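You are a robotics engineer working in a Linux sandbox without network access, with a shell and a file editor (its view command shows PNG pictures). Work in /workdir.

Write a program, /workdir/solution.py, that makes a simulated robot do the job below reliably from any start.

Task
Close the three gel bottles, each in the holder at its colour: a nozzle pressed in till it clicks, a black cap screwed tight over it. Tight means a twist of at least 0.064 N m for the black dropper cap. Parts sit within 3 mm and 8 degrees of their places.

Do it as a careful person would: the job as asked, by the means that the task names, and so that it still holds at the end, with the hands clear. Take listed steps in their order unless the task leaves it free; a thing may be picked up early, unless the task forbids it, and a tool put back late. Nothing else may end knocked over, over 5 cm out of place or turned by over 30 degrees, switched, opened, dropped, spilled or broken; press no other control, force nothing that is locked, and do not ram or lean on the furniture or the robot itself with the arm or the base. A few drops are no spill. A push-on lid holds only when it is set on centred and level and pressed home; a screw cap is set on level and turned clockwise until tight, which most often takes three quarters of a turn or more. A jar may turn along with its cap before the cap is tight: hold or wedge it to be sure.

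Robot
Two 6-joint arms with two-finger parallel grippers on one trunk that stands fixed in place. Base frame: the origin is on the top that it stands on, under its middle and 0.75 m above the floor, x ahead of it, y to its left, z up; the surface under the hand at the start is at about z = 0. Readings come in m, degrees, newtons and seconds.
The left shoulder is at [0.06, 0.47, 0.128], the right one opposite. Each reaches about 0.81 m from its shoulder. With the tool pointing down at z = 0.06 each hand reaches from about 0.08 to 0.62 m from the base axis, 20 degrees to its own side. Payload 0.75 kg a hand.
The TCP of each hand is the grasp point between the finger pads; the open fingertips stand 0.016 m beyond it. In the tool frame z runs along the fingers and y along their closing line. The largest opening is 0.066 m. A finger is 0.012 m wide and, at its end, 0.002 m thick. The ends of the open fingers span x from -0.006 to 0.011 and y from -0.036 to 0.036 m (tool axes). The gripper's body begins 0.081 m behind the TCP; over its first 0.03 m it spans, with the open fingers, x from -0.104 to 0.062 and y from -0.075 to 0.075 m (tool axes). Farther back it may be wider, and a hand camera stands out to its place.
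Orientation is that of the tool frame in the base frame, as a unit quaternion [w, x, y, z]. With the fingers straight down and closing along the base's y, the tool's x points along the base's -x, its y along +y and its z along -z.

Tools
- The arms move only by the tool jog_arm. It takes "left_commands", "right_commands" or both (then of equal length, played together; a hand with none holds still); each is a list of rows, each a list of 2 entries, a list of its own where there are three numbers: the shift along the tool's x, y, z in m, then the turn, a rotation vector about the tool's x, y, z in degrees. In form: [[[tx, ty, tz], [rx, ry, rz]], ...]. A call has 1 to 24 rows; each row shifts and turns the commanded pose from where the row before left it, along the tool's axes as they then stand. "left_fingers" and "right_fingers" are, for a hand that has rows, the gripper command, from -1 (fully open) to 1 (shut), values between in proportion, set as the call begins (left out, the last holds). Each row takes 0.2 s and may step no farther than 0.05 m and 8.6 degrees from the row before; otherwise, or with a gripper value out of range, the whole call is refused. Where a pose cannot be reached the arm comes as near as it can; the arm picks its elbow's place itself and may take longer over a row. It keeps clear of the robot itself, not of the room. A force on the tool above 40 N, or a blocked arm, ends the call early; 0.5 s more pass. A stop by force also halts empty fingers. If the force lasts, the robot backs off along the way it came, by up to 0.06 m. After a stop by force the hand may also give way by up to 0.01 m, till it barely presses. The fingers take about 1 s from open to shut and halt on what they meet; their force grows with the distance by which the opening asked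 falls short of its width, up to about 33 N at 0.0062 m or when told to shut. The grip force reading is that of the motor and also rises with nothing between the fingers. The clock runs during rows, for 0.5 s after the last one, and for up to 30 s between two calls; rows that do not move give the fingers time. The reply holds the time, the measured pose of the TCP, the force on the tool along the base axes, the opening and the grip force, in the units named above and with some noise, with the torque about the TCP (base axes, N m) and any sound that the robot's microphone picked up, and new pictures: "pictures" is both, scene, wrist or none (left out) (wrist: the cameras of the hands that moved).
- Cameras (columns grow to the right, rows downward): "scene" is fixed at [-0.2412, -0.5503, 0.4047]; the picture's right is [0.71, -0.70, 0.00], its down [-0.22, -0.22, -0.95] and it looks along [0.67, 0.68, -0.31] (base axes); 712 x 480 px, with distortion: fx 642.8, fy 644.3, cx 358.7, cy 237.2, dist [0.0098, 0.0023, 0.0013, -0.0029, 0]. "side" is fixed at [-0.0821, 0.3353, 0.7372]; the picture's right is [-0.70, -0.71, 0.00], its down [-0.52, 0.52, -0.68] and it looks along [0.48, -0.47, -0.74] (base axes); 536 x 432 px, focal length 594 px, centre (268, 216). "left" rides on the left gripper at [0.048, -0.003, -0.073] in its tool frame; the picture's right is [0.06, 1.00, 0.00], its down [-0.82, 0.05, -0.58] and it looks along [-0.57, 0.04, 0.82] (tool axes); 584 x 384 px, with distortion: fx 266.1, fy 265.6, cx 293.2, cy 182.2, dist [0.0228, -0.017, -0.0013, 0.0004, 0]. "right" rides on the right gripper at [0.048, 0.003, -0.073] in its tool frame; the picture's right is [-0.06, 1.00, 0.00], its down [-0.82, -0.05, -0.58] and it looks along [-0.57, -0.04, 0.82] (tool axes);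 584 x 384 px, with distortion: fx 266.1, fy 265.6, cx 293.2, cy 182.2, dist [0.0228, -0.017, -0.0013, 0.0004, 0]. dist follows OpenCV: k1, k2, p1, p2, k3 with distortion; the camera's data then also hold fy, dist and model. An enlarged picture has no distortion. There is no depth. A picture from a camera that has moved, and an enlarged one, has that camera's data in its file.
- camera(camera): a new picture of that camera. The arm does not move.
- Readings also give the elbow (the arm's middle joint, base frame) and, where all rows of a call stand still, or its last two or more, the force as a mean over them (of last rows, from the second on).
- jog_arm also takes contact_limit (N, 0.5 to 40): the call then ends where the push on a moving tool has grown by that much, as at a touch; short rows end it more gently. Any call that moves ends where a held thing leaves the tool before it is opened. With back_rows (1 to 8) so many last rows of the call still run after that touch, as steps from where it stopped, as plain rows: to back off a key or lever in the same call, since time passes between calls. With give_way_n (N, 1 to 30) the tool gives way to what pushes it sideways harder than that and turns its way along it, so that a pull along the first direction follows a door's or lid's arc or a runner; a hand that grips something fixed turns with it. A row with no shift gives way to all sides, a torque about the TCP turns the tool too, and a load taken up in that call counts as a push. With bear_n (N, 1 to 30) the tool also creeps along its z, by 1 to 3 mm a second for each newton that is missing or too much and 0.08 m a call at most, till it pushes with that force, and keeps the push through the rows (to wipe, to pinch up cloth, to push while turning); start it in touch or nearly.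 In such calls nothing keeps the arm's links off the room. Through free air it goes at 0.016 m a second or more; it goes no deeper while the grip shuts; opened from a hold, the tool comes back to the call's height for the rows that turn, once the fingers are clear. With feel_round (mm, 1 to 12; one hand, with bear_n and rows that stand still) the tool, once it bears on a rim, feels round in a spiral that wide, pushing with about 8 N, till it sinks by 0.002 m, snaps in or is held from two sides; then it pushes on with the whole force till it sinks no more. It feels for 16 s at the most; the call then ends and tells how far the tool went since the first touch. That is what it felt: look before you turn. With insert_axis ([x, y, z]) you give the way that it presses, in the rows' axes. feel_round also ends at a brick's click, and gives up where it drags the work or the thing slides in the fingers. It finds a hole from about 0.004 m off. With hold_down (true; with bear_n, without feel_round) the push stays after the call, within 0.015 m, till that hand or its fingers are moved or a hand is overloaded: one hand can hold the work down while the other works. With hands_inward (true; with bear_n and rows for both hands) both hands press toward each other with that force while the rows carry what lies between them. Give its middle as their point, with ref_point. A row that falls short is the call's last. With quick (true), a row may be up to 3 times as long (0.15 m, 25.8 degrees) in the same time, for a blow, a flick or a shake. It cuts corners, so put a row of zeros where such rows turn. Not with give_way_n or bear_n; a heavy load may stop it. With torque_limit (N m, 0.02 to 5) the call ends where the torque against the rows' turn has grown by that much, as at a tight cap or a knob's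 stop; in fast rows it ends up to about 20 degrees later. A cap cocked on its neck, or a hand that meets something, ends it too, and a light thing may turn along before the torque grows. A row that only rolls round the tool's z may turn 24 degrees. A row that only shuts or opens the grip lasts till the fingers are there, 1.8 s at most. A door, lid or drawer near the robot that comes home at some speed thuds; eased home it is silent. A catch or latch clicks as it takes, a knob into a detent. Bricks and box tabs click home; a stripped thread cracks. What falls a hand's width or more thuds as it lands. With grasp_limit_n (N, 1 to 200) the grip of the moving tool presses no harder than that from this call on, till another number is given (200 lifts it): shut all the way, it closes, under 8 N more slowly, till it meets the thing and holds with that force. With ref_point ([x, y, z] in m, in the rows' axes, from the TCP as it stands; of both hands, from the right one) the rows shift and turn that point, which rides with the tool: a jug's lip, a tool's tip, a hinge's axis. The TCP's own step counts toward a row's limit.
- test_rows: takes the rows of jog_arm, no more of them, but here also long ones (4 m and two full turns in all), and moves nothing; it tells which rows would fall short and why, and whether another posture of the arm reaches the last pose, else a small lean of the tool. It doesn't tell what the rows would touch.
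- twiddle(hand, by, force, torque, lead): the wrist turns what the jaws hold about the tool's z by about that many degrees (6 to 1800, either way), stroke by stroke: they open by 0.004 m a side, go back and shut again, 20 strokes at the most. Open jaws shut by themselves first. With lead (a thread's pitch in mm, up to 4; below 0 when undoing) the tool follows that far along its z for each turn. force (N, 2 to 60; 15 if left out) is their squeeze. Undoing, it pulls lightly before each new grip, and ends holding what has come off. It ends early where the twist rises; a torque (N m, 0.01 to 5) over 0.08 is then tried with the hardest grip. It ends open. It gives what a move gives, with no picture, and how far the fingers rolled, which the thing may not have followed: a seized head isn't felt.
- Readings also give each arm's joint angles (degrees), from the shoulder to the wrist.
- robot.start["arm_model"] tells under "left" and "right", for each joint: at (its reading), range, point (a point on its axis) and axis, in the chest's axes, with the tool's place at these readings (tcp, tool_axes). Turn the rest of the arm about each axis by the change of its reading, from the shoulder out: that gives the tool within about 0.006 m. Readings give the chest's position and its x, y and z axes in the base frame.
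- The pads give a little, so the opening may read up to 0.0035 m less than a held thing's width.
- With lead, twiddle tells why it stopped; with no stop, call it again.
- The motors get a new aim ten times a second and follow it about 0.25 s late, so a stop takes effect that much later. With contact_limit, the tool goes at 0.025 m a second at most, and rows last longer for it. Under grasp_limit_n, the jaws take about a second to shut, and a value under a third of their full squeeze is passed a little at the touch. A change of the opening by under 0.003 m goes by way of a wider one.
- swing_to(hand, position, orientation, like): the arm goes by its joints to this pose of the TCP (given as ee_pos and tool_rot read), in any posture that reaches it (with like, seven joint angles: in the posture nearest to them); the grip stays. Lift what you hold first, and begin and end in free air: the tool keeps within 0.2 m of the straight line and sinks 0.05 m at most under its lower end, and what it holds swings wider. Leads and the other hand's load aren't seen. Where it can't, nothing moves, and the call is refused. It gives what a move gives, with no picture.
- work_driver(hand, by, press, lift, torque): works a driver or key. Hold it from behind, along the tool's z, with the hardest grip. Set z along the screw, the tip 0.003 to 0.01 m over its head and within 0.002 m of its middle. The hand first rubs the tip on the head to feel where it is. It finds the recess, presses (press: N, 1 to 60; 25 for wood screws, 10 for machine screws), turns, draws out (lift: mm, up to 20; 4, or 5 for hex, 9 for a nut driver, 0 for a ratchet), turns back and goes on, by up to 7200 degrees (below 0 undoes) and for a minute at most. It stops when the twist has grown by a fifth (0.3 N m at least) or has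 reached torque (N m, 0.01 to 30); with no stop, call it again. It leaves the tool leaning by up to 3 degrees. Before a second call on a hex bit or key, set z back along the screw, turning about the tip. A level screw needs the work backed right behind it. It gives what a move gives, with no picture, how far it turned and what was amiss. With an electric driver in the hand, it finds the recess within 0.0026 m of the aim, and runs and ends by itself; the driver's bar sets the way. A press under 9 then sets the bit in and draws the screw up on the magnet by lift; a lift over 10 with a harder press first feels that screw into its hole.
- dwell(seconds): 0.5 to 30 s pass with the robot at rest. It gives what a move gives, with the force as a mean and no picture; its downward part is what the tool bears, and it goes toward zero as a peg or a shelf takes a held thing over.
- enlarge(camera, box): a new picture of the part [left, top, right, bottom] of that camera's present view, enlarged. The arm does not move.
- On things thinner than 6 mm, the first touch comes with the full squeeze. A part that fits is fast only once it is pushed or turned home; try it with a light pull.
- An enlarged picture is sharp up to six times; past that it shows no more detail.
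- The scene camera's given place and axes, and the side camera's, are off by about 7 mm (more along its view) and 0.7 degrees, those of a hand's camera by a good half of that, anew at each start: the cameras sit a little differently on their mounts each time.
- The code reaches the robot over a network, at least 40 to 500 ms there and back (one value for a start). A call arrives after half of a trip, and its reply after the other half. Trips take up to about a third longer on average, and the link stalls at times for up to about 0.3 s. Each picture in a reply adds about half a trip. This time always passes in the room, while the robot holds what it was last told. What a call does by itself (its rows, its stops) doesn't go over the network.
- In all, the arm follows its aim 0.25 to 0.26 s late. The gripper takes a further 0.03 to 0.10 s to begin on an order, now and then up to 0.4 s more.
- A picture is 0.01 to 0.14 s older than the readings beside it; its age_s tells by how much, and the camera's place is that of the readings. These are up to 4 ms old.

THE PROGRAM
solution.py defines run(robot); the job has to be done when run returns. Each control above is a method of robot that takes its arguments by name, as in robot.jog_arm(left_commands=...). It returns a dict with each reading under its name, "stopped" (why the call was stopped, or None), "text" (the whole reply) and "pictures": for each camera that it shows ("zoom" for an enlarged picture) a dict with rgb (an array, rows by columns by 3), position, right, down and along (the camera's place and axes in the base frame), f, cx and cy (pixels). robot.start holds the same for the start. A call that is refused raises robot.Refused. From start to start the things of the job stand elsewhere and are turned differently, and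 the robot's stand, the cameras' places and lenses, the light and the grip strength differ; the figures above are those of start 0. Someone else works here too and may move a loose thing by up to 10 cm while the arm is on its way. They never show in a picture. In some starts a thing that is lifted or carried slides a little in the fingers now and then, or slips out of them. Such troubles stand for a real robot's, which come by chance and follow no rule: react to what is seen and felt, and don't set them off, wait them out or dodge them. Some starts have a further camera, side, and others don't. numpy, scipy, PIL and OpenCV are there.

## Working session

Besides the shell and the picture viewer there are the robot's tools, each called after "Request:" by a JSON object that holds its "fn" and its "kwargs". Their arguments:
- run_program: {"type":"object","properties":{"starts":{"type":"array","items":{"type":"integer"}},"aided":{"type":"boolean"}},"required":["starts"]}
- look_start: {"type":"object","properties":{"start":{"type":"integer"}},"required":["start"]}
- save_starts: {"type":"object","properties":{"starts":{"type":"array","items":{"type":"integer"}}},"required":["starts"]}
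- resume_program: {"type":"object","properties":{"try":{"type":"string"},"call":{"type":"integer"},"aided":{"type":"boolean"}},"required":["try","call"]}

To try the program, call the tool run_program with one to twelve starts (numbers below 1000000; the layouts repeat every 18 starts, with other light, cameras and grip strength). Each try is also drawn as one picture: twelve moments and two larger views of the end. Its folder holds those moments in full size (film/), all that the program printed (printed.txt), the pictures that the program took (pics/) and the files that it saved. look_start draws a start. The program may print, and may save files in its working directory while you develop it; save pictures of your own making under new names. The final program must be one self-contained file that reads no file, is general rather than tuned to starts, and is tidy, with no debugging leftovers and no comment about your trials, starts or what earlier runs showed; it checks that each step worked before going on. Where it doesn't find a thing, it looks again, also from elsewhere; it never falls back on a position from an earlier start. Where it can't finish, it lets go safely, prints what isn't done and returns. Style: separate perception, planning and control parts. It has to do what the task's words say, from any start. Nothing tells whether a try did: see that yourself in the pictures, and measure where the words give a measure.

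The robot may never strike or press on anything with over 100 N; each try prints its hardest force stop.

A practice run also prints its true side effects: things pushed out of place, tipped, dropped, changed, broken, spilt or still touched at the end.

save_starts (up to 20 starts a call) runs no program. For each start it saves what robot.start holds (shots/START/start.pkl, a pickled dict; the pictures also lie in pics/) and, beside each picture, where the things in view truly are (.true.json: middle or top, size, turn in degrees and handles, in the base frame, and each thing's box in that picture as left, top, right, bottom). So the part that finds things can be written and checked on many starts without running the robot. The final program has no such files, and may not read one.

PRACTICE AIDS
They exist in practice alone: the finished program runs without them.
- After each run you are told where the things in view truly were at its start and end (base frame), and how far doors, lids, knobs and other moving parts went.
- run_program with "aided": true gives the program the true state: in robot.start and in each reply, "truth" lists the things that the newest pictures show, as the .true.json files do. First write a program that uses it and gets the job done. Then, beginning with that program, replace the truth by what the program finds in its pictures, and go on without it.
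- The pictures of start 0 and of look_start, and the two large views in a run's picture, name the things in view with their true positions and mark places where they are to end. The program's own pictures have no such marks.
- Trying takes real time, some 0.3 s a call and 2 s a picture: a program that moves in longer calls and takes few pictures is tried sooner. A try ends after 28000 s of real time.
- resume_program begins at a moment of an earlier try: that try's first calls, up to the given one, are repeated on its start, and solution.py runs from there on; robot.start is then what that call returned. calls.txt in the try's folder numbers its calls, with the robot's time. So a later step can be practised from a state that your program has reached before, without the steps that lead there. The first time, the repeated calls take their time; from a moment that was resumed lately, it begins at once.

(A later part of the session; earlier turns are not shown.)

```bash
cd /workdir && wc -l dev/src/* && cat dev/src/00_head* dev/src/10_things*
```

```text
  175 dev/src/00_head.py
  287 dev/src/10_things.py
  692 dev/src/20_perception.py
  347 dev/src/30_planning.py
  183 dev/src/40_control.py
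  402 dev/src/50_job.py
 2086 total
"""Close three gel bottles: stand each in its pocket, click a nozzle in, screw a cap on.

Parts of this file: geometry, perception, planning, control, and the job that ties them together.
Lengths are in metres and angles in radians unless a name says otherwise.
"""
import copy
import itertools
from dataclasses import dataclass, field, replace

import cv2
import numpy as np
from scipy import ndimage
from scipy.spatial.transform import Rotation

cv2.setNumThreads(1)

MM = 1e-3
DEG = np.pi / 180
SIDES = ("left", "right")
COLOURS = ("red", "green", "blue")


# ======================================================================================
# Geometry
# ======================================================================================

UP = np.array([0.0, 0.0, 1.0])
DOWN = np.diag([-1.0, 1.0, -1.0])


def unit(v):
    return v / np.maximum(np.linalg.norm(v, axis=-1, keepdims=True), 1e-12)


def turn(vector):
    """Rotation matrices of rotation vectors."""
    vector = np.asarray(vector, float)
    return Rotation.from_rotvec(vector.reshape(-1, 3)).as_matrix().reshape(vector.shape[:-1] + (3, 3))


def turn_vector(matrix):
    return Rotation.from_matrix(matrix).as_rotvec()


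def about(axis, angle):
    """Rotation matrices about the x, y or z axis (0, 1, 2)."""
    angle = np.asarray(angle, float)
    i, j = (axis + 1) % 3, (axis + 2) % 3
    out = np.zeros(angle.shape + (3, 3))
    out[..., axis, axis] = 1
    out[..., i, i] = out[..., j, j] = np.cos(angle)
    out[..., j, i] = np.sin(angle)
    out[..., i, j] = -out[..., j, i]
    return out


def frame(rotation=np.eye(3), position=(0, 0, 0)):
    """Homogeneous transforms; both arguments may be stacks."""
    rotation, position = np.asarray(rotation, float), np.asarray(position, float)
    out = np.zeros(np.broadcast_shapes(rotation.shape[:-2], position.shape[:-1]) + (4, 4))
    out[..., :3, :3] = rotation
    out[..., :3, 3] = position
    out[..., 3, 3] = 1
    return out


def level_frame(x, y, z, yaw=0.0):
    return frame(about(2, yaw), (x, y, z))


def inverse(pose):
    back = np.swapaxes(pose[..., :3, :3], -1, -2)
    return frame(back, -(back @ pose[..., :3, 3, None])[..., 0])


def apply(pose, points):
    """Points carried by a pose, or by each pose of a stack."""
    points = np.asarray(points, float)
    if pose.ndim == 2:
        return points @ pose[:3, :3].T + pose[:3, 3]
    return points @ np.swapaxes(pose[..., :3, :3], -1, -2) + pose[..., None, :3, 3]


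def shifted(pose, offset):
    out = pose.copy()
    out[..., :3, 3] += offset
    return out


def nudged(pose, step, centre=None):
    """A pose shifted by step[:3] and turned by step[3:] about a centre (base axes)."""
    centre = pose[:3, 3] if centre is None else centre
    rotation = turn(step[3:])
    return frame(rotation @ pose[:3, :3], centre + rotation @ (pose[:3, 3] - centre) + step[:3])


def difference(pose, base):
    """The step that nudges base into pose."""
    return np.r_[pose[:3, 3] - base[:3, 3], turn_vector(pose[:3, :3] @ base[:3, :3].T)]


def heading(pose):
    return np.arctan2(pose[1, 0], pose[0, 0])


def lean(pose):
    """Angle between a pose's z axis and the vertical."""
    return np.arccos(np.clip(pose[..., 2, 2], -1, 1))


def wrap(angle, period=2 * np.pi):
    return (angle + period / 2) % period - period / 2


def align(a, b):
    """The least rotation that takes direction a to direction b."""
    normal = np.cross(a, b)
    return turn(unit(normal) * np.arctan2(np.linalg.norm(normal), a @ b))


class Chain:
    """Kinematics of one arm: waist, shoulder, elbow and a three-joint wrist."""

    JOINTS = [0, 1, 3, 4, 5, 6]

    def __init__(self, start, side):
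        model = start["arm_model"][side]
        chest = frame(np.array(start["chest axes"]).T, start["chest position"])
        points = apply(chest, np.array(model["point"])[self.JOINTS])
        at = np.array(model["at"])[self.JOINTS] * DEG
        self.limits = np.array(model["range"])[self.JOINTS] * DEG
        self.sign = np.sign(model["axis"][0][2])
        self.shoulder = points[1]
        self.upper = about(1, -at[1]) @ about(2, -self.sign * at[0]) @ (points[2] - points[1]) * (1, 0, 1)
        self.fore = np.linalg.norm(points[4] - points[2])
        self.hand = np.linalg.norm(apply(chest, model["tcp"]) - points[4])

    def links(self, q):
        """Tool pose, elbow, wrist and joint axes at the joint angles q (one set or a stack)."""
        q = np.asarray(q, float)
        waist = about(2, self.sign * q[..., 0])
        upper = waist @ about(1, q[..., 1])
        fore = upper @ about(1, q[..., 2])
        roll = fore @ about(2, self.sign * q[..., 3])
        tool = roll @ about(1, q[..., 4]) @ about(2, self.sign * q[..., 5])
        elbow = self.shoulder + upper @ self.upper
        wrist = elbow + fore[..., 2] * self.fore
        axes = np.stack([self.sign * waist[..., 2], waist[..., 1], waist[..., 1],
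                         self.sign * fore[..., 2], roll[..., 1], self.sign * tool[..., 2]], -2)
        return frame(tool, wrist + tool[..., 2] * self.hand), elbow, wrist, axes

    def pose(self, q):
        return self.links(q)[0]

    def jacobian(self, q, point):
        """How a point that rides on the tool moves with each joint."""
        _, elbow, wrist, axes = self.links(q)
        return np.cross(axes, point - np.array([self.shoulder, self.shoulder, elbow, wrist, wrist, wrist])).T

    def joints(self, pose):
        """Joint angles for tool poses, elbow up and wrist bent down; NaN where out of reach."""
        wrist = pose[..., :3, 3] - pose[..., :3, 2] * self.hand - self.shoulder
        azimuth = np.arctan2(wrist[..., 1], wrist[..., 0])
        span, upper = np.linalg.norm(wrist, axis=-1), np.linalg.norm(self.upper)
        offset = np.arctan2(self.upper[0], self.upper[2])
        with np.errstate(invalid="ignore"):
            bend = np.arccos((span ** 2 - upper ** 2 - self.fore ** 2) / (2 * upper * self.fore))
        rise = np.arctan2(self.fore * np.sin(bend), upper + self.fore * np.cos(bend))
        shoulder = np.arccos(wrist[..., 2] / span) - rise - offset
        elbow = bend + offset
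        rest = about(1, -shoulder - elbow) @ about(2, -azimuth) @ pose[..., :3, :3]
        return np.stack([self.sign * azimuth, shoulder, elbow,
                         self.sign * np.arctan2(rest[..., 1, 2], rest[..., 0, 2]),
                         np.arccos(np.clip(rest[..., 2, 2], -1, 1)),
                         self.sign * np.arctan2(rest[..., 2, 1], -rest[..., 2, 0])], -1)


# ======================================================================================
# The things of the job
# ======================================================================================

BOARD_SIZE, BOARD_TOP = (0.5, 0.26), 0.009
RACK_SIZE, RACK_TOP, RACK_AHEAD = (0.132, 0.027), 0.021, 0.080
RACK_HOLES, RACK_FLOOR = (-0.048, 0.0, 0.048), 0.012
HOLDER_SIZE, HOLDER_TOP = (0.192, 0.064), 0.035
POCKET_ALONG = {"green": -0.062, "red": 0.0, "blue": 0.062}
POCKET_ACROSS, POCKET_WIDTH, POCKET_FLOOR = 0.0037, 0.0363, 0.015
DOT_ACROSS, DOT_RADIUS = -0.0234, 0.0065
LEAFLET_SIZE, LEAFLET_FOOT, LEAFLET_SLOPE = (0.42, 0.297), 0.007, 60 * DEG

# How a surface looks: brightness of a wall, extra brightness when it faces up, strength of its colour.
WHITE, BLACK, PAINT, BORE = (0.6, 0.4, 0), (0.05, 0, 0), (0.55, 0, 1), (0.3, 0, 0)
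BACKGROUND = (0.58, 0, 0)

# Weights of red, green and blue that bring out a step in brightness or in a colour.
BRIGHT = np.array([0.2, 0.3, 0.5])
TINT = {"red": np.array([0.25, -0.6, 0]), "green": np.array([-0.6, 0.25, 0]),
        "blue": np.array([-0.6, 0, 0.25]), None: np.zeros(3)}
GREY_ON_WOOD = np.array([-0.45, 0.08, 0.62])


def ring(z, half_x, half_y=None, corner=None, centre=(0, 0)):
    """Corners of a level circle or rounded rectangle, anticlockwise."""
    half_y = half_x if half_y is None else half_y
    corner = half_x if corner is None else corner
    angle = (np.arange(32) + 0.5) * np.pi / 16
    way = np.c_[np.cos(angle), np.sin(angle)]
    flat = np.sign(way) * (half_x - corner, half_y - corner) + way * corner * 1.003 + centre
    return np.c_[flat, np.full(32, z)]


def rectangle(z, size, centre=(0, 0)):
    return np.c_[np.array([(-1, -1), (1, -1), (1, 1), (-1, 1)]) * size / 2 + centre, np.full(4, z)]


def along(corners, spacing):
    """Evenly spaced points on a line through corners, with their tangents and the stretch they lie on."""
    steps = np.diff(corners, axis=0)
    ends = np.r_[0, np.cumsum(np.linalg.norm(steps, axis=1))]
    count = max(1, round(ends[-1] / spacing))
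    at = (np.arange(count) + 0.5) * ends[-1] / count
    stretch = np.searchsorted(ends, at) - 1
    tangents = unit(steps[stretch])
    return corners[stretch] + tangents * (at - ends[stretch])[:, None], tangents, stretch


@dataclass
class Edges:
    """Points on a model's edges, with the colour step from the right of each edge to its left (zero: any step)."""
    points: np.ndarray
    tangents: np.ndarray
    steps: np.ndarray

    def __getitem__(self, chosen):
        return Edges(self.points[chosen], self.tangents[chosen], self.steps[chosen])

    def __add__(self, other):
        return Edges(np.vstack([self.points, other.points]), np.vstack([self.tangents, other.tangents]),
                     np.vstack([self.steps, other.steps]))

    @property
    def strengths(self):
        return np.where(self.steps.any(1), np.linalg.norm(self.steps, axis=1), 0.6)

    def contrast(self, steps):
        """How much of the steps seen at these points is of the kind expected."""
        return np.where(self.steps.any(1), (steps * unit(self.steps)).sum(-1), np.linalg.norm(steps, axis=-1))


def outline(corners, spacing, step, closed=True):
    points, tangents, _ = along(np.vstack([corners, corners[:1]]) if closed else corners, spacing)
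    return Edges(points, tangents, np.tile(step, (len(points), 1)))


class Solid:
    """A union of convex pieces, each spanned by two rings, that can predict its edges in a picture."""

    def __init__(self, spacing, pieces):
        self.looks = np.array([look for _, _, look in pieces] + [BACKGROUND])
        self.corners = np.array([np.vstack(piece[:2]) for piece in pieces])
        normals, offsets, samples = [], [], []
        for index, (low, high, _) in enumerate(pieces):
            walls = unit(np.cross(np.roll(low, -1, 0) - low, high - low))
            normals.append(np.vstack([walls, -UP, UP]))
            offsets.append(np.r_[(walls * low).sum(1), -low[0, 2], high[0, 2]])
            first = index * (len(low) + 2)
            for lid, corners in enumerate((low, high), len(low)):
                points, tangents, wall = along(np.vstack([corners, corners[:1]]), spacing)
                samples += [(*sample, first + k, first + lid, True) for *sample, k in zip(points, tangents, wall)]
            for k in range(len(low)):
                points, tangents, _ = along(np.array([low[k], high[k]]), spacing)
                samples += [(*sample, first + k, first + (k - 1) % len(low), False)
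                            for sample in zip(points, tangents)]
        self.normals, self.offsets = np.array(normals, np.float32), np.array(offsets, np.float32)
        self.points, self.tangents, self.face_a, self.face_b, self.sharp = map(np.array, zip(*samples))

    def cast(self, eye, targets, up):
        """For rays from the eye to targets: the share of the way to the first hit, and how the hit looks."""
        rates = self.normals @ (targets - eye).T.astype(np.float32)
        room = (self.offsets - self.normals @ eye - 0.03 * MM).astype(np.float32)
        with np.errstate(divide="ignore", invalid="ignore"):
            shares = room[..., None] / rates
        entries = np.where(rates < 0, shares, -np.inf)
        entry = entries.max(1)
        entry[entry > np.where(rates > 0, shares, np.inf).min(1)] = np.inf
        piece, ray = entry.argmin(0), np.arange(len(targets))
        facing = np.maximum(self.normals[piece, entries[piece, :, ray].argmax(1)] @ up, 0)
        look = self.looks[np.where(np.isfinite(entry[piece, ray]), piece, -1)]
        return entry[piece, ray], np.c_[look[:, 0] + look[:, 1] * facing, look[:, 2]]

    def contours(self, eye, up):
        """The edges that show from a place, whatever the light; eye and up are given in the solid's frame."""
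        front = (self.normals @ eye > self.offsets).ravel()
        a, b = front[self.face_a], front[self.face_b]
        chosen = np.flatnonzero(np.where(self.sharp, a | b, a != b))
        chosen = chosen[self.cast(eye, self.points[chosen], up)[0] > 0.997]
        chosen = chosen[np.abs((unit(eye - self.points[chosen]) * self.tangents[chosen]).sum(1)) < 0.95]
        return Edges(self.points[chosen], self.tangents[chosen], np.zeros((len(chosen), 3)))

    def edges(self, eye, up, colour):
        """The contours that stand out under a light from above."""
        edges = self.contours(eye, up)
        across = 0.3 * MM * unit(np.cross(eye - edges.points, edges.tangents))
        left, right = np.split(self.cast(eye, np.vstack([edges.points + across, edges.points - across]), up)[1], 2)
        step, size = left - right, np.abs(left - right) @ (1, 0.5)
        edges.steps = (step[:, :1] * BRIGHT + step[:, 1:] * TINT[colour]) / np.maximum(size, 0.4)[:, None]
        return edges[size > 0.15]


def turned(look, *sections):
    """Pieces of a round body from sections (low z, low radius, high z, high radius) in millimetres."""
    return [(ring(z0 * MM, r0 * MM), ring(z1 * MM, r1 * MM), look) for z0, r0, z1, r1 in sections]


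def block(look, z0, z1, half_x, half_y, corner):
    return [(*(ring(z * MM, half_x * MM, half_y * MM, corner * MM) for z in (z0, z1)), look)]


@dataclass(eq=False)
class Kind:
    """A sort of part. Its frame has the origin under its foot and z along its axis."""
    name: str
    solid: Solid
    length: float
    radius: float
    bulk: float             # height of the middle of its bulk
    seat: float             # height of its foot over the bottle's, once it is in place
    mouth: float            # how far above its seat it enters the close fit
    loose: float            # how far above its seat it rests before it is fastened
    detail: float           # size of the smallest feature that tells where it is
    sure: float             # score above which a fit needs no second opinion
    width: float            # where the fingers hold it
    held_openings: tuple    # the range in which the opening reads in a sound grip
    squeeze: float          # newtons
    grip_heights: tuple     # for a grip along its axis, and for one from the side
    lying: float            # its tilt when it lies on a flat floor
    rights_itself: float    # a tilt at which it may be let go and still comes to stand
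    square: bool = False


def nozzle_pieces(z):
    return turned(WHITE, (z, 5, z + 2.5, 6.2), (z + 2.5, 6.2, z + 9, 6.2), (z + 9, 8.75, z + 11.5, 8.75),
                  (z + 11.5, 7, z + 20, 7), (z + 20, 3.8, z + 32, 1.6))


BOTTLE_PIECES = block(PAINT, 0, 56, 17, 17, 3) + turned(PAINT, (56, 16, 62, 10.5)) + turned(WHITE, (62, 9.5, 76, 9.5))
BOTTLE = Kind(
    "bottle", Solid(3 * MM, BOTTLE_PIECES + turned(BORE, (70, 6.5, 76.1, 6.5))),
    length=76 * MM, radius=17 * MM, bulk=30 * MM, seat=0.0, mouth=20 * MM, loose=0.0, detail=2 * MM, sure=0.8,
    width=34 * MM, held_openings=(30 * MM, 37 * MM), squeeze=20, grip_heights=(44 * MM, 34 * MM),
    lying=90 * DEG, rights_itself=0.0, square=True)
NOZZLE = Kind(
    "nozzle", Solid(1.5 * MM, nozzle_pieces(0)),
    length=32 * MM, radius=8.75 * MM, bulk=13 * MM, seat=67 * MM, mouth=9 * MM, loose=5 * MM, detail=1 * MM, sure=0.68,
    width=14 * MM, held_openings=(10.5 * MM, 14.5 * MM), squeeze=200, grip_heights=(18.8 * MM, 18.4 * MM),
    lying=101.6 * DEG, rights_itself=8 * DEG)
CAP = Kind(
    "cap", Solid(2.2 * MM, turned(BLACK, (0, 12.9, 24, 12.9), (24, 12.9, 26.5, 12), (26.5, 12, 28, 10),
                                  (28, 8.3, 41.5, 7.3), (41.5, 7.3, 43, 6))),
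    length=43 * MM, radius=12.9 * MM, bulk=17 * MM, seat=63 * MM, mouth=15 * MM, loose=4 * MM, detail=1.8 * MM,
    sure=0.92, width=25.8 * MM, held_openings=(22 * MM, 28 * MM), squeeze=20, grip_heights=(12 * MM, 14 * MM),
    lying=90 * DEG, rights_itself=0.0)
KINDS = (BOTTLE, NOZZLE, CAP)
NOZZLE_HOLE = outline(ring(NOZZLE.length, 0.7 * MM), 0.25 * MM, -1.5 * BRIGHT)
BOTTLE_WITH_NOZZLE = replace(BOTTLE, solid=Solid(2 * MM, BOTTLE_PIECES + nozzle_pieces(NOZZLE.seat / MM)))


@dataclass(eq=False)
class Part:
    kind: Kind
    colour: str
    pose: np.ndarray
    score: float = 0.0
    sunk: float = 0.0       # how much of it, from the foot up, is hidden in something else
    shaded: bool = False    # a nozzle in the hand's shadow, darker or brighter than what is around it

    @property
    def middle(self):
        return apply(self.pose, UP * self.kind.bulk)

    @property
    def upright(self):
        return lean(self.pose) < 8 * DEG

    def edges(self, view, pose):
        """Its edges in a view, were it at a pose."""
        eye, up, solid = apply(inverse(pose), view.eye), pose[2, :3], self.kind.solid
        edges = solid.contours(eye, up) if self.shaded else solid.edges(eye, up, self.colour)
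        if self.shaded and unit(eye - UP * NOZZLE.length)[2] > 0.6:
            edges = edges + NOZZLE_HOLE
        return edges[edges.points[:, 2] >= self.sunk]

    def __str__(self):
        return f"{self.colour} {self.kind.name}" if self.colour else self.kind.name


@dataclass
class Scene:
    """What is known of the room. The fixtures' frames lie on the table, z up."""
    holder: np.ndarray
    board: np.ndarray = None
    leaflet: np.ndarray = None
    loose: list = field(default_factory=list)
    stacks: dict = field(default_factory=lambda: {colour: [] for colour in COLOURS})

    @property
    def parts(self):
        return sum(self.stacks.values(), self.loose)

    def seat(self, kind, colour):
        """Where a part belongs in the stack of a colour."""
        if kind is BOTTLE:
            return self.holder @ level_frame(POCKET_ALONG[colour], POCKET_ACROSS, POCKET_FLOOR)
        return shifted(self.stacks[colour][0].pose, UP * kind.seat)

    def lacking(self, kind):
        """The colours whose stack is ready for a part of this kind."""
        return [colour for colour, stack in self.stacks.items() if len(stack) == KINDS.index(kind)]

    def move_holder(self, pose):
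        for part in sum(self.stacks.values(), []):
            part.pose = pose @ inverse(self.holder) @ part.pose
        self.holder = pose

    def floor(self, point):
        """Height of what an upright part would stand on at a point."""
        x, y, _ = apply(inverse(self.holder), point)
        if abs(x) < HOLDER_SIZE[0] / 2 and abs(y) < HOLDER_SIZE[1] / 2:
            gaps = np.abs(x - np.array(list(POCKET_ALONG.values()))).min(), abs(y - POCKET_ACROSS)
            return POCKET_FLOOR if max(gaps) < POCKET_WIDTH / 2 else HOLDER_TOP
        x, y, _ = apply(inverse(self.board), point)
        if np.hypot(np.abs(x - np.array(RACK_HOLES)).min(), y - RACK_AHEAD) < 5 * MM:
            return RACK_FLOOR
        if abs(x) < RACK_SIZE[0] / 2 and abs(y - RACK_AHEAD) < RACK_SIZE[1] / 2:
            return RACK_TOP
        return BOARD_TOP if abs(x) < BOARD_SIZE[0] / 2 and abs(y) < BOARD_SIZE[1] / 2 else 0.0


LEAFLET_FACE = frame(about(0, LEAFLET_SLOPE), (0, 0, LEAFLET_FOOT))
LEAFLET_CORNERS = apply(LEAFLET_FACE, rectangle(0, LEAFLET_SIZE, (0, LEAFLET_SIZE[1] / 2)))

FIXTURE_EDGES = {
    "holder": sum((outline(rectangle(HOLDER_TOP, (POCKET_WIDTH,) * 2, (x, POCKET_ACROSS)), 4 * MM, -BRIGHT)
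                   + outline(ring(HOLDER_TOP, DOT_RADIUS, centre=(x, DOT_ACROSS)), 2.5 * MM, TINT[colour])
                   for colour, x in POCKET_ALONG.items()),
                  outline(rectangle(HOLDER_TOP, HOLDER_SIZE), 4 * MM, BRIGHT)),
    "board": sum((outline(ring(RACK_TOP, 6.8 * MM, centre=(x, RACK_AHEAD)), 4 * MM, -BRIGHT) for x in RACK_HOLES),
                 outline(rectangle(BOARD_TOP, BOARD_SIZE), 8 * MM, GREY_ON_WOOD)),
    "leaflet": outline(LEAFLET_CORNERS[[3, 0, 1, 2]], 12 * MM, BRIGHT, closed=False),
}

# One finger in the tool frame, y counted outward from the fingertip: the corners that outline it in
# the hand's camera, and rectangles (z, x from, x to, y from, y to) that enclose it.
FINGER_OUTLINE = np.array([(-19.5, 4.7, -36), (-1.7, 0, 15.6), (8.2, 0, 15.6), (8.2, 2, 15.6), (13.4, 12.8, -10)]) * MM
FINGER_SECTIONS = np.array([(15.6, -2, 8.2, 0, 2), (-10, -11, 13.4, 2.3, 13), (-45, -23, 24, 5.5, 27),
                            (-70, -23, 24, 7, 27)]) * MM
WIDE_OPEN = 0.066
GRIP_DEPTH = 11.6 * MM      # a held part's axis crosses the fingers this far beyond the TCP


def finger(points, opening, side):
    return (points + (0, opening / 2, 0)) * (1, side, 1)
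```

```bash
cd /workdir && cat dev/src/50_job*
```

```text
# ======================================================================================
# The job
# ======================================================================================

# Tool poses of the left hand for a look around (x, y, z, yaw, tilt); the right hand's mirror them.
SWEEP = [(0.16, 0.38, 0.21, -70, 20), (0.36, 0.38, 0.21, -90, 0), (0.36, 0.22, 0.21, -90, 0),
         (0.38, 0.10, 0.22, 180, 0), (0.16, 0.12, 0.21, -90, -10), (0.12, 0.24, 0.21, -30, 0),
         (0.28, 0.10, 0.23, 0, -10), (0.34, 0.04, 0.21, 90, -10)]
SWEEP_VARIANTS = [(0, 0, 0, 0, 0), (0, 0.03, -0.03, 35, 0), (0.02, 0.02, 0.03, -35, 10)]
PARKED = (0.24, 0.40, 0.26, 0, 0)

TIGHT_TWIST = 0.11          # N m beyond friction: well over what is asked, and less than turns the holder
ENOUGH_TWIST = 0.075
TROUBLES = 9                # how many mishaps are put up with for each kind of part


def mirrored(side, x, y, z, yaw, tilt):
    sign = 1 if side == "left" else -1
    return frame(about(2, sign * yaw * DEG) @ DOWN @ about(1, -tilt * DEG), (x, sign * y, z))


@dataclass
class Hold:
    """A part between an arm's fingers, and its pose in the tool frame."""
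    arm: Arm
    part: Part
    pose: np.ndarray

    @property
    def sound(self):
        low, high = self.part.kind.held_openings
        return low < self.arm.opening < high

    @property
    def load(self):
        return apply(self.pose, self.part.kind.solid.corners[:, ::4].reshape(-1, 3))

    def located(self):
        self.part.pose = self.arm.pose @ self.pose
        return self.part

    def tool_for(self, target):
        return target @ inverse(self.pose)

    def height_over(self, target):
        return self.located().pose[2, 3] - target[2, 3]

    def feel(self):
        if not self.sound:
            raise Trouble(f"the {self.part} is not firmly between the fingers")

    def look(self):
        """Check how the part lies in the fingers. Returns the picture without the part."""
        view = self.arm.look()
        self.feel()
        seen = in_hand(self.located(), view)
        if seen.score < 0.5:
            raise Trouble(f"the {self.part} has turned in the fingers")
        self.pose = inverse(view.tool) @ seen.pose
        return masked([view], [self.located()])[0]


class Job:
    def __init__(self, robot):
        self.arms = {side: Arm(robot, side) for side in SIDES}
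        self.models = {side: arm.model for side, arm in self.arms.items()}
        self.parked = {side: mirrored(side, *PARKED) for side in SIDES}
        self.variants = itertools.cycle(SWEEP_VARIANTS)
        self.scene = None
        self.hold = None
        self.focus = None       # where to look after a mishap; None for everywhere
        self.slack_caps = []

    # ---- Getting about

    def room(self, arm, without=()):
        return Room(self.scene, without, [self.parked[side] for side in SIDES if side != arm.side])

    def planner(self, part, colour):
        return Planner(self.models, self.scene, part, colour, self.parked)

    def go(self, arm, q):
        load = self.hold.load if self.hold and self.hold.arm is arm else np.zeros((0, 3))
        paths = route(arm.model, self.room(arm), arm.q, q, arm.opening, load) if np.isfinite(q).all() else None
        if paths is None:
            raise NoWay(f"no free way for the {arm.side} arm")
        arm.follow(*(path for path in paths if len(path) > 1))

    def park(self, arm):
        if np.linalg.norm(arm.pose[:3, 3] - self.parked[arm.side][:3, 3]) > 0.03:
            self.go(arm, arm.model.joints(self.parked[arm.side]))

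    def take(self, side):
        """One arm, once the other is out of its way."""
        self.park(self.arms[SIDES[side == "left"]])
        return self.arms[side]

    def withdraw(self, arm):
        """Open the fingers a little, back them off, and open them wide."""
        arm.relax()
        arm.grip(min(arm.opening + 13 * MM, WIDE_OPEN))
        arm.slide(backed_off(arm.pose))
        arm.grip(WIDE_OPEN)

    # ---- Looking

    def picture_from(self, arm, q):
        """A list of one picture, or of none if the arm cannot get there."""
        try:
            self.go(arm, q)
        except NoWay:
            return []
        return masked([arm.look()], [self.hold.located()] if self.hold else [])

    def look_at(self, point, distance, count, side=None):
        """Pictures of a point from differing sides."""
        views = []
        for side in [side] if side else SIDES[::1 if point[1] > 0 else -1]:
            arm = self.arms[side]
            places, ways, costs = viewpoints(arm.model, self.room(arm), point, distance)
            while len(views) < count and np.isfinite(costs).any():
                best = (costs + 0.3 * np.abs(places - arm.q).max(1)).argmin()
                costs = costs + 8 * np.maximum(0.7 - np.linalg.norm(ways - ways[best], axis=1), 0)
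                costs[best] = np.inf
                views += self.picture_from(self.take(side), places[best])
        return views

    def sweep(self):
        """Pictures of the whole table, each time from somewhat different places."""
        views, variant = [], next(self.variants)
        for side in SIDES:
            arm = self.take(side)
            for place in np.add(SWEEP, variant):
                views += self.picture_from(arm, arm.model.joints(mirrored(side, *place)))
        return views

    def survey(self):
        """Calibrate the arms and find everything."""
        for _ in SWEEP_VARIANTS:
            views = self.sweep()
            for pair in holder_dots(views)[:1]:
                for side in SIDES[::-1]:
                    views += self.look_at(pair.holder[:3, 3] + UP * HOLDER_TOP, 0.25, 2, side)
                self.scene = Calibration(self.models, views).solve()
            if self.scene:
                return review(self.scene, views)
            for model in self.models.values():
                model.errors = np.zeros(9)
        raise Trouble("the holder cannot be found")

    def look_closer(self, part):
        """Make sure how a part lies."""
        self.focus = part.middle
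        views = self.look_at(part.middle, 0.17, 3)
        self.scene.loose.remove(part)
        seen = settle(scan(part, views, 2 * part.kind.detail, 2 * MM), views, self.scene) if views[1:] else part
        if seen.score < part.kind.sure - 0.1:
            seen = max(seen, examine(part.kind, part.colour, part.middle, views, self.scene), key=lambda p: p.score)
        if seen.score < LIKELY:
            raise Trouble(f"the {part} is not where it was")
        part.pose, part.score = seen.pose, seen.score
        self.scene.loose.append(part)

    # ---- Picking and putting

    def choose(self, kind):
        """The next part to move, the colour of its stack, and the move."""
        pairs = [(part, colour) for colour in self.scene.lacking(kind) for part in self.scene.loose
                 if part.kind is kind and part.colour in (None, colour)]
        pairs.sort(key=lambda pair: (not pair[0].upright,
                                     np.linalg.norm(pair[0].middle - self.scene.seat(kind, pair[1])[:3, 3])))
        for part in dict.fromkeys(part for part, _ in pairs):
            if not part.upright:
                self.look_closer(part)
            for colour in [colour for other, colour in pairs if other is part]:
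                move = self.planner(part, colour).next_move()
                if move:
                    return part, colour, move
        self.focus = None
        raise Trouble(f"there is no way to grip a {kind.name}" if pairs else f"a {kind.name} is missing")

    def pick(self, part, move):
        arm, kind, pads = self.take(move.side), part.kind, UP * GRIP_DEPTH
        grip = frame(about(2, move.spin)) @ grip_pose(kind, np.array(move.slant))
        self.focus = part.middle
        self.go(arm, arm.model.joints(backed_off(part.pose @ grip)))
        seen = confirm(part, [arm.look()], self.scene)
        self.scene.loose.remove(part)
        if not seen:
            raise Trouble(f"the {part} is not where it was")
        part.pose = seen.pose
        arm.grip(ready_opening(kind))
        arm.slide(part.pose @ grip)
        arm.trim(pads, apply(part.pose @ grip, pads), 0.7 * MM, 1 * MM)
        held = inverse(grip_pose(kind, np.array(move.slant)))
        hold = Hold(arm, part, centred(inverse(arm.pose) @ part.pose @ frame(about(2, move.spin)), held))
        arm.grip(0, kind.squeeze)
        hold.feel()
        self.hold = hold
        arm.slide(shifted(arm.pose, UP * HOVER))
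        hold.look()

    def carry(self, tool):
        """Bring the hand with the held part to a pose. Returns a picture from there."""
        arm = self.hold.arm
        self.focus = (arm.pose[:3, 3] + tool[:3, 3]) / 2
        self.go(arm, arm.model.joints(tool))
        self.hold.feel()
        self.focus = tool[:3, 3]
        return self.hold.look()

    def put(self, target):
        """Set the held part down on the table or the board."""
        hold = self.hold
        self.carry(hold.tool_for(shifted(target, UP * HOVER)))
        self.set_down(target)

    def set_down(self, target):
        hold, arm = self.hold, self.hold.arm
        arm.slide(hold.tool_for(shifted(target, UP * 2 * MM)))
        arm.bear(2.5)
        hold.feel()
        part, self.hold = hold.located(), None
        if lean(target) < 20 * DEG:
            part.pose = level_frame(*part.middle[:2], self.scene.floor(part.middle), heading(part.pose))
        self.scene.loose.append(part)
        self.withdraw(arm)

    # ---- Assembly

    def sight_seat(self, colour, yaw):
        """Hover beside the held part's seat, so that the camera looks down on it, and tell where it is."""
        hold, scene = self.hold, self.scene
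        kind = hold.part.kind

        def seat():
            return scene.seat(kind, colour) @ frame(about(2, yaw))

        tool = hold.tool_for(shifted(seat(), UP * (kind.mouth + 34 * MM)))
        if kind is not BOTTLE:
            aside = np.array([tool @ frame(position=(-x * MM, 0, 0)) for x in (24, 16, 8, 0)])
            tool = aside[(strain(hold.arm.model, self.room(hold.arm), aside, kind.width) + np.arange(4)).argmin()]
        view = self.carry(tool)
        if not (track_holder(scene, [view]) if kind is BOTTLE else track_stack(scene, colour, view)):
            raise Trouble("the holder is not where it was")
        if np.linalg.norm((seat() - hold.located().pose)[:2, 3]) > 40 * MM:
            return self.sight_seat(colour, yaw)
        return seat()

    def insert(self, colour, target):
        """Lower the held part into its pocket, or into or over the bottle's neck, till it rests there."""
        hold, arm, kind = self.hold, self.hold.arm, self.hold.part.kind
        yaw = heading(inverse(self.scene.seat(kind, colour)) @ target)
        for offset in np.array([(0, 0, 0), (1, 0, 0), (-1, 0, 0), (0, 1, 0), (0, -1, 0)]) * MM:
            seat, foot = self.sight_seat(colour, yaw), hold.pose[:3, 3]
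            if np.pi - lean(hold.pose) > 12 * DEG:
                raise Trouble(f"the {hold.part} has turned in the fingers")
            if kind is not BOTTLE:
                arm.slide(hold.tool_for(shifted(seat, UP * (kind.mouth + 27 * MM))))
            arm.slide(hold.tool_for(shifted(seat, UP * (kind.mouth + 5 * MM))))
            mouth = apply(seat, UP * kind.mouth) + arm.pose[:3, :3] @ offset
            arm.trim(foot, mouth - arm.way_down(foot) * 5 * MM, 0.5 * MM, 1.5 * MM)
            arm.lower(hold.height_over(seat) - kind.mouth + 2.5 * MM)
            arm.press(3.5)
            hold.feel()
            if hold.height_over(seat) < kind.mouth - 1.8 * MM:
                if hold.height_over(seat) > kind.loose + 4 * MM:
                    arm.slide(hold.tool_for(shifted(seat, UP * (kind.loose + MM))), pace=0.15, free=False)
                arm.bear(3)
                if hold.height_over(seat) < kind.loose + 3.5 * MM:
                    return seat
            arm.slide(shifted(arm.pose, UP * (kind.mouth + 27 * MM - hold.height_over(seat))))
        raise Trouble(f"the {hold.part} does not go in")

    def click_in(self, seat):
        hold = self.hold
        for force in (9, 13, 17, 21, 25):
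            hold.arm.press(force)
            if hold.arm.heard("snap"):
                return
        raise Trouble("the nozzle does not click")

    def stroke(self, arm, room_to_turn, twists):
        """Turn the held cap in short steps till it is tight, which it tells, or the wrist is at its end."""
        loaded = 0
        for step in range(int(room_to_turn / (10 * DEG))):
            if step % 12 == 0:
                arm.press(3)
            friction = np.median(twists)
            arm.roll(5 * DEG if loaded else 10 * DEG)
            twists.append(arm.twist)
            if arm.twist - friction > ENOUGH_TWIST:
                loaded, twist = loaded + 1, arm.steady_twist()
                if twist - friction > (TIGHT_TWIST if loaded < 4 else ENOUGH_TWIST):
                    return True
            else:
                loaded = 0
        return False

    def screw(self, colour, seat):
        """Turn the held cap tight, stroke by stroke, centring the hand on it anew before each."""
        hold, arm, cap, twists = self.hold, self.hold.arm, self.hold.part, [0.03] * 3
        room = self.room(arm, self.scene.stacks[colour])
        for _ in range(10):
            tight = self.stroke(arm, stroke_range(arm.model, room, arm.q, ready_opening(CAP))[1], twists)
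            arm.relax()
            arm.grip(ready_opening(CAP))
            cap.pose, views = level_frame(*hold.located().pose[:3, 3]), []
            back = stroke_range(arm.model, room, arm.q, ready_opening(CAP))[0]
            for share in (max(1 - np.pi / max(-back, np.pi), 0.0), min(np.pi / max(-back, np.pi), 1.0)):
                arm.roll(back * share)
                views.append(arm.look())
            seen = refine(cap, views, spread(3 * MM, 0.5 * DEG))
            cap.pose = seen.pose
            if tight and (len(twists) > 50 or cap.pose[2, 3] - seat[2, 3] < 1.5 * MM):
                return True
            arm.trim(UP * GRIP_DEPTH, apply(cap.pose, UP * CAP.grip_heights[0]), 0.6 * MM, 2 * MM)
            hold.pose = inverse(arm.pose) @ cap.pose
            arm.grip(0, CAP.squeeze)
        return False

    def assemble(self, colour, target):
        arm, part = self.hold.arm, self.hold.part
        seat = self.insert(colour, target)
        if part.kind is NOZZLE:
            self.click_in(seat)
        if part.kind is CAP and not self.screw(colour, seat):
            self.slack_caps.append(colour)
        part.pose, self.hold = seat, None
        self.scene.stacks[colour].append(part)
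        self.withdraw(arm)

    # ---- The whole

    def recover(self):
        """After a mishap: get clear, look at how things are now, and put down what is still held."""
        if self.hold and self.hold.arm.opening < 5 * MM:
            self.hold = None
        for arm in self.arms.values():
            if self.hold and self.hold.arm is arm:
                arm.slide(shifted(arm.pose, UP * max(0.16 - arm.pose[2, 3], 0.01)))
            elif arm.opening < WIDE_OPEN - 2 * MM:
                self.withdraw(arm)
        if self.focus is None and not self.hold:
            return review(self.scene, self.sweep())
        spot = np.r_[self.focus[:2], HOLDER_TOP]
        views = self.look_at(spot, 0.26, 4, self.hold and self.hold.arm.side)
        review(self.scene, views, self.hold and self.hold.part)
        if self.hold:
            self.let_go()

    def let_go(self):
        hold = self.hold
        colour = hold.part.colour or self.scene.lacking(hold.part.kind)[0]
        target = self.planner(hold.part, colour).resting_place(hold.arm.side, inverse(hold.pose))
        if target is None:
            raise Trouble(f"there is no room for the {hold.part}")
        self.go(hold.arm, hold.arm.model.joints(hold.tool_for(shifted(target, UP * HOVER))))
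        self.set_down(target)

    def install(self, kind):
        """Bring a part of one kind to each stack that is ready for it."""
        troubles, upset = 0, False
        for _ in range(4 * TROUBLES):
            if not self.scene.lacking(kind) or troubles > TROUBLES:
                break
            try:
                if upset:
                    self.recover()
                    upset = False
                part, colour, move = self.choose(kind)
                self.pick(part, move)
                if move.last:
                    self.assemble(colour, move.target)
                else:
                    self.put(move.target)
            except Trouble as trouble:
                print(f"Looking again: {trouble}.")
                troubles, upset = troubles + 1, True
        if upset:
            self.recover()

    def undone(self):
        stacks = self.scene.stacks if self.scene else dict.fromkeys(COLOURS, [])
        wants = ("is not in the holder", "has no nozzle", "has no cap")
        return ([f"the {colour} bottle {want}" for colour, stack in stacks.items() for want in wants[len(stack):]]
                + [f"the cap of the {colour} bottle is not tight" for colour in self.slack_caps])


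def run(robot):
    job = Job(robot)
    try:
        job.survey()
        for kind in KINDS:
            job.install(kind)
        for arm in job.arms.values():
            job.park(arm)
    except (Trouble, robot.Refused) as trouble:
        print(f"Giving up: {trouble}.")
    print(f"Not done: {'; '.join(job.undone())}." if job.undone() else "All three bottles are closed.")
```

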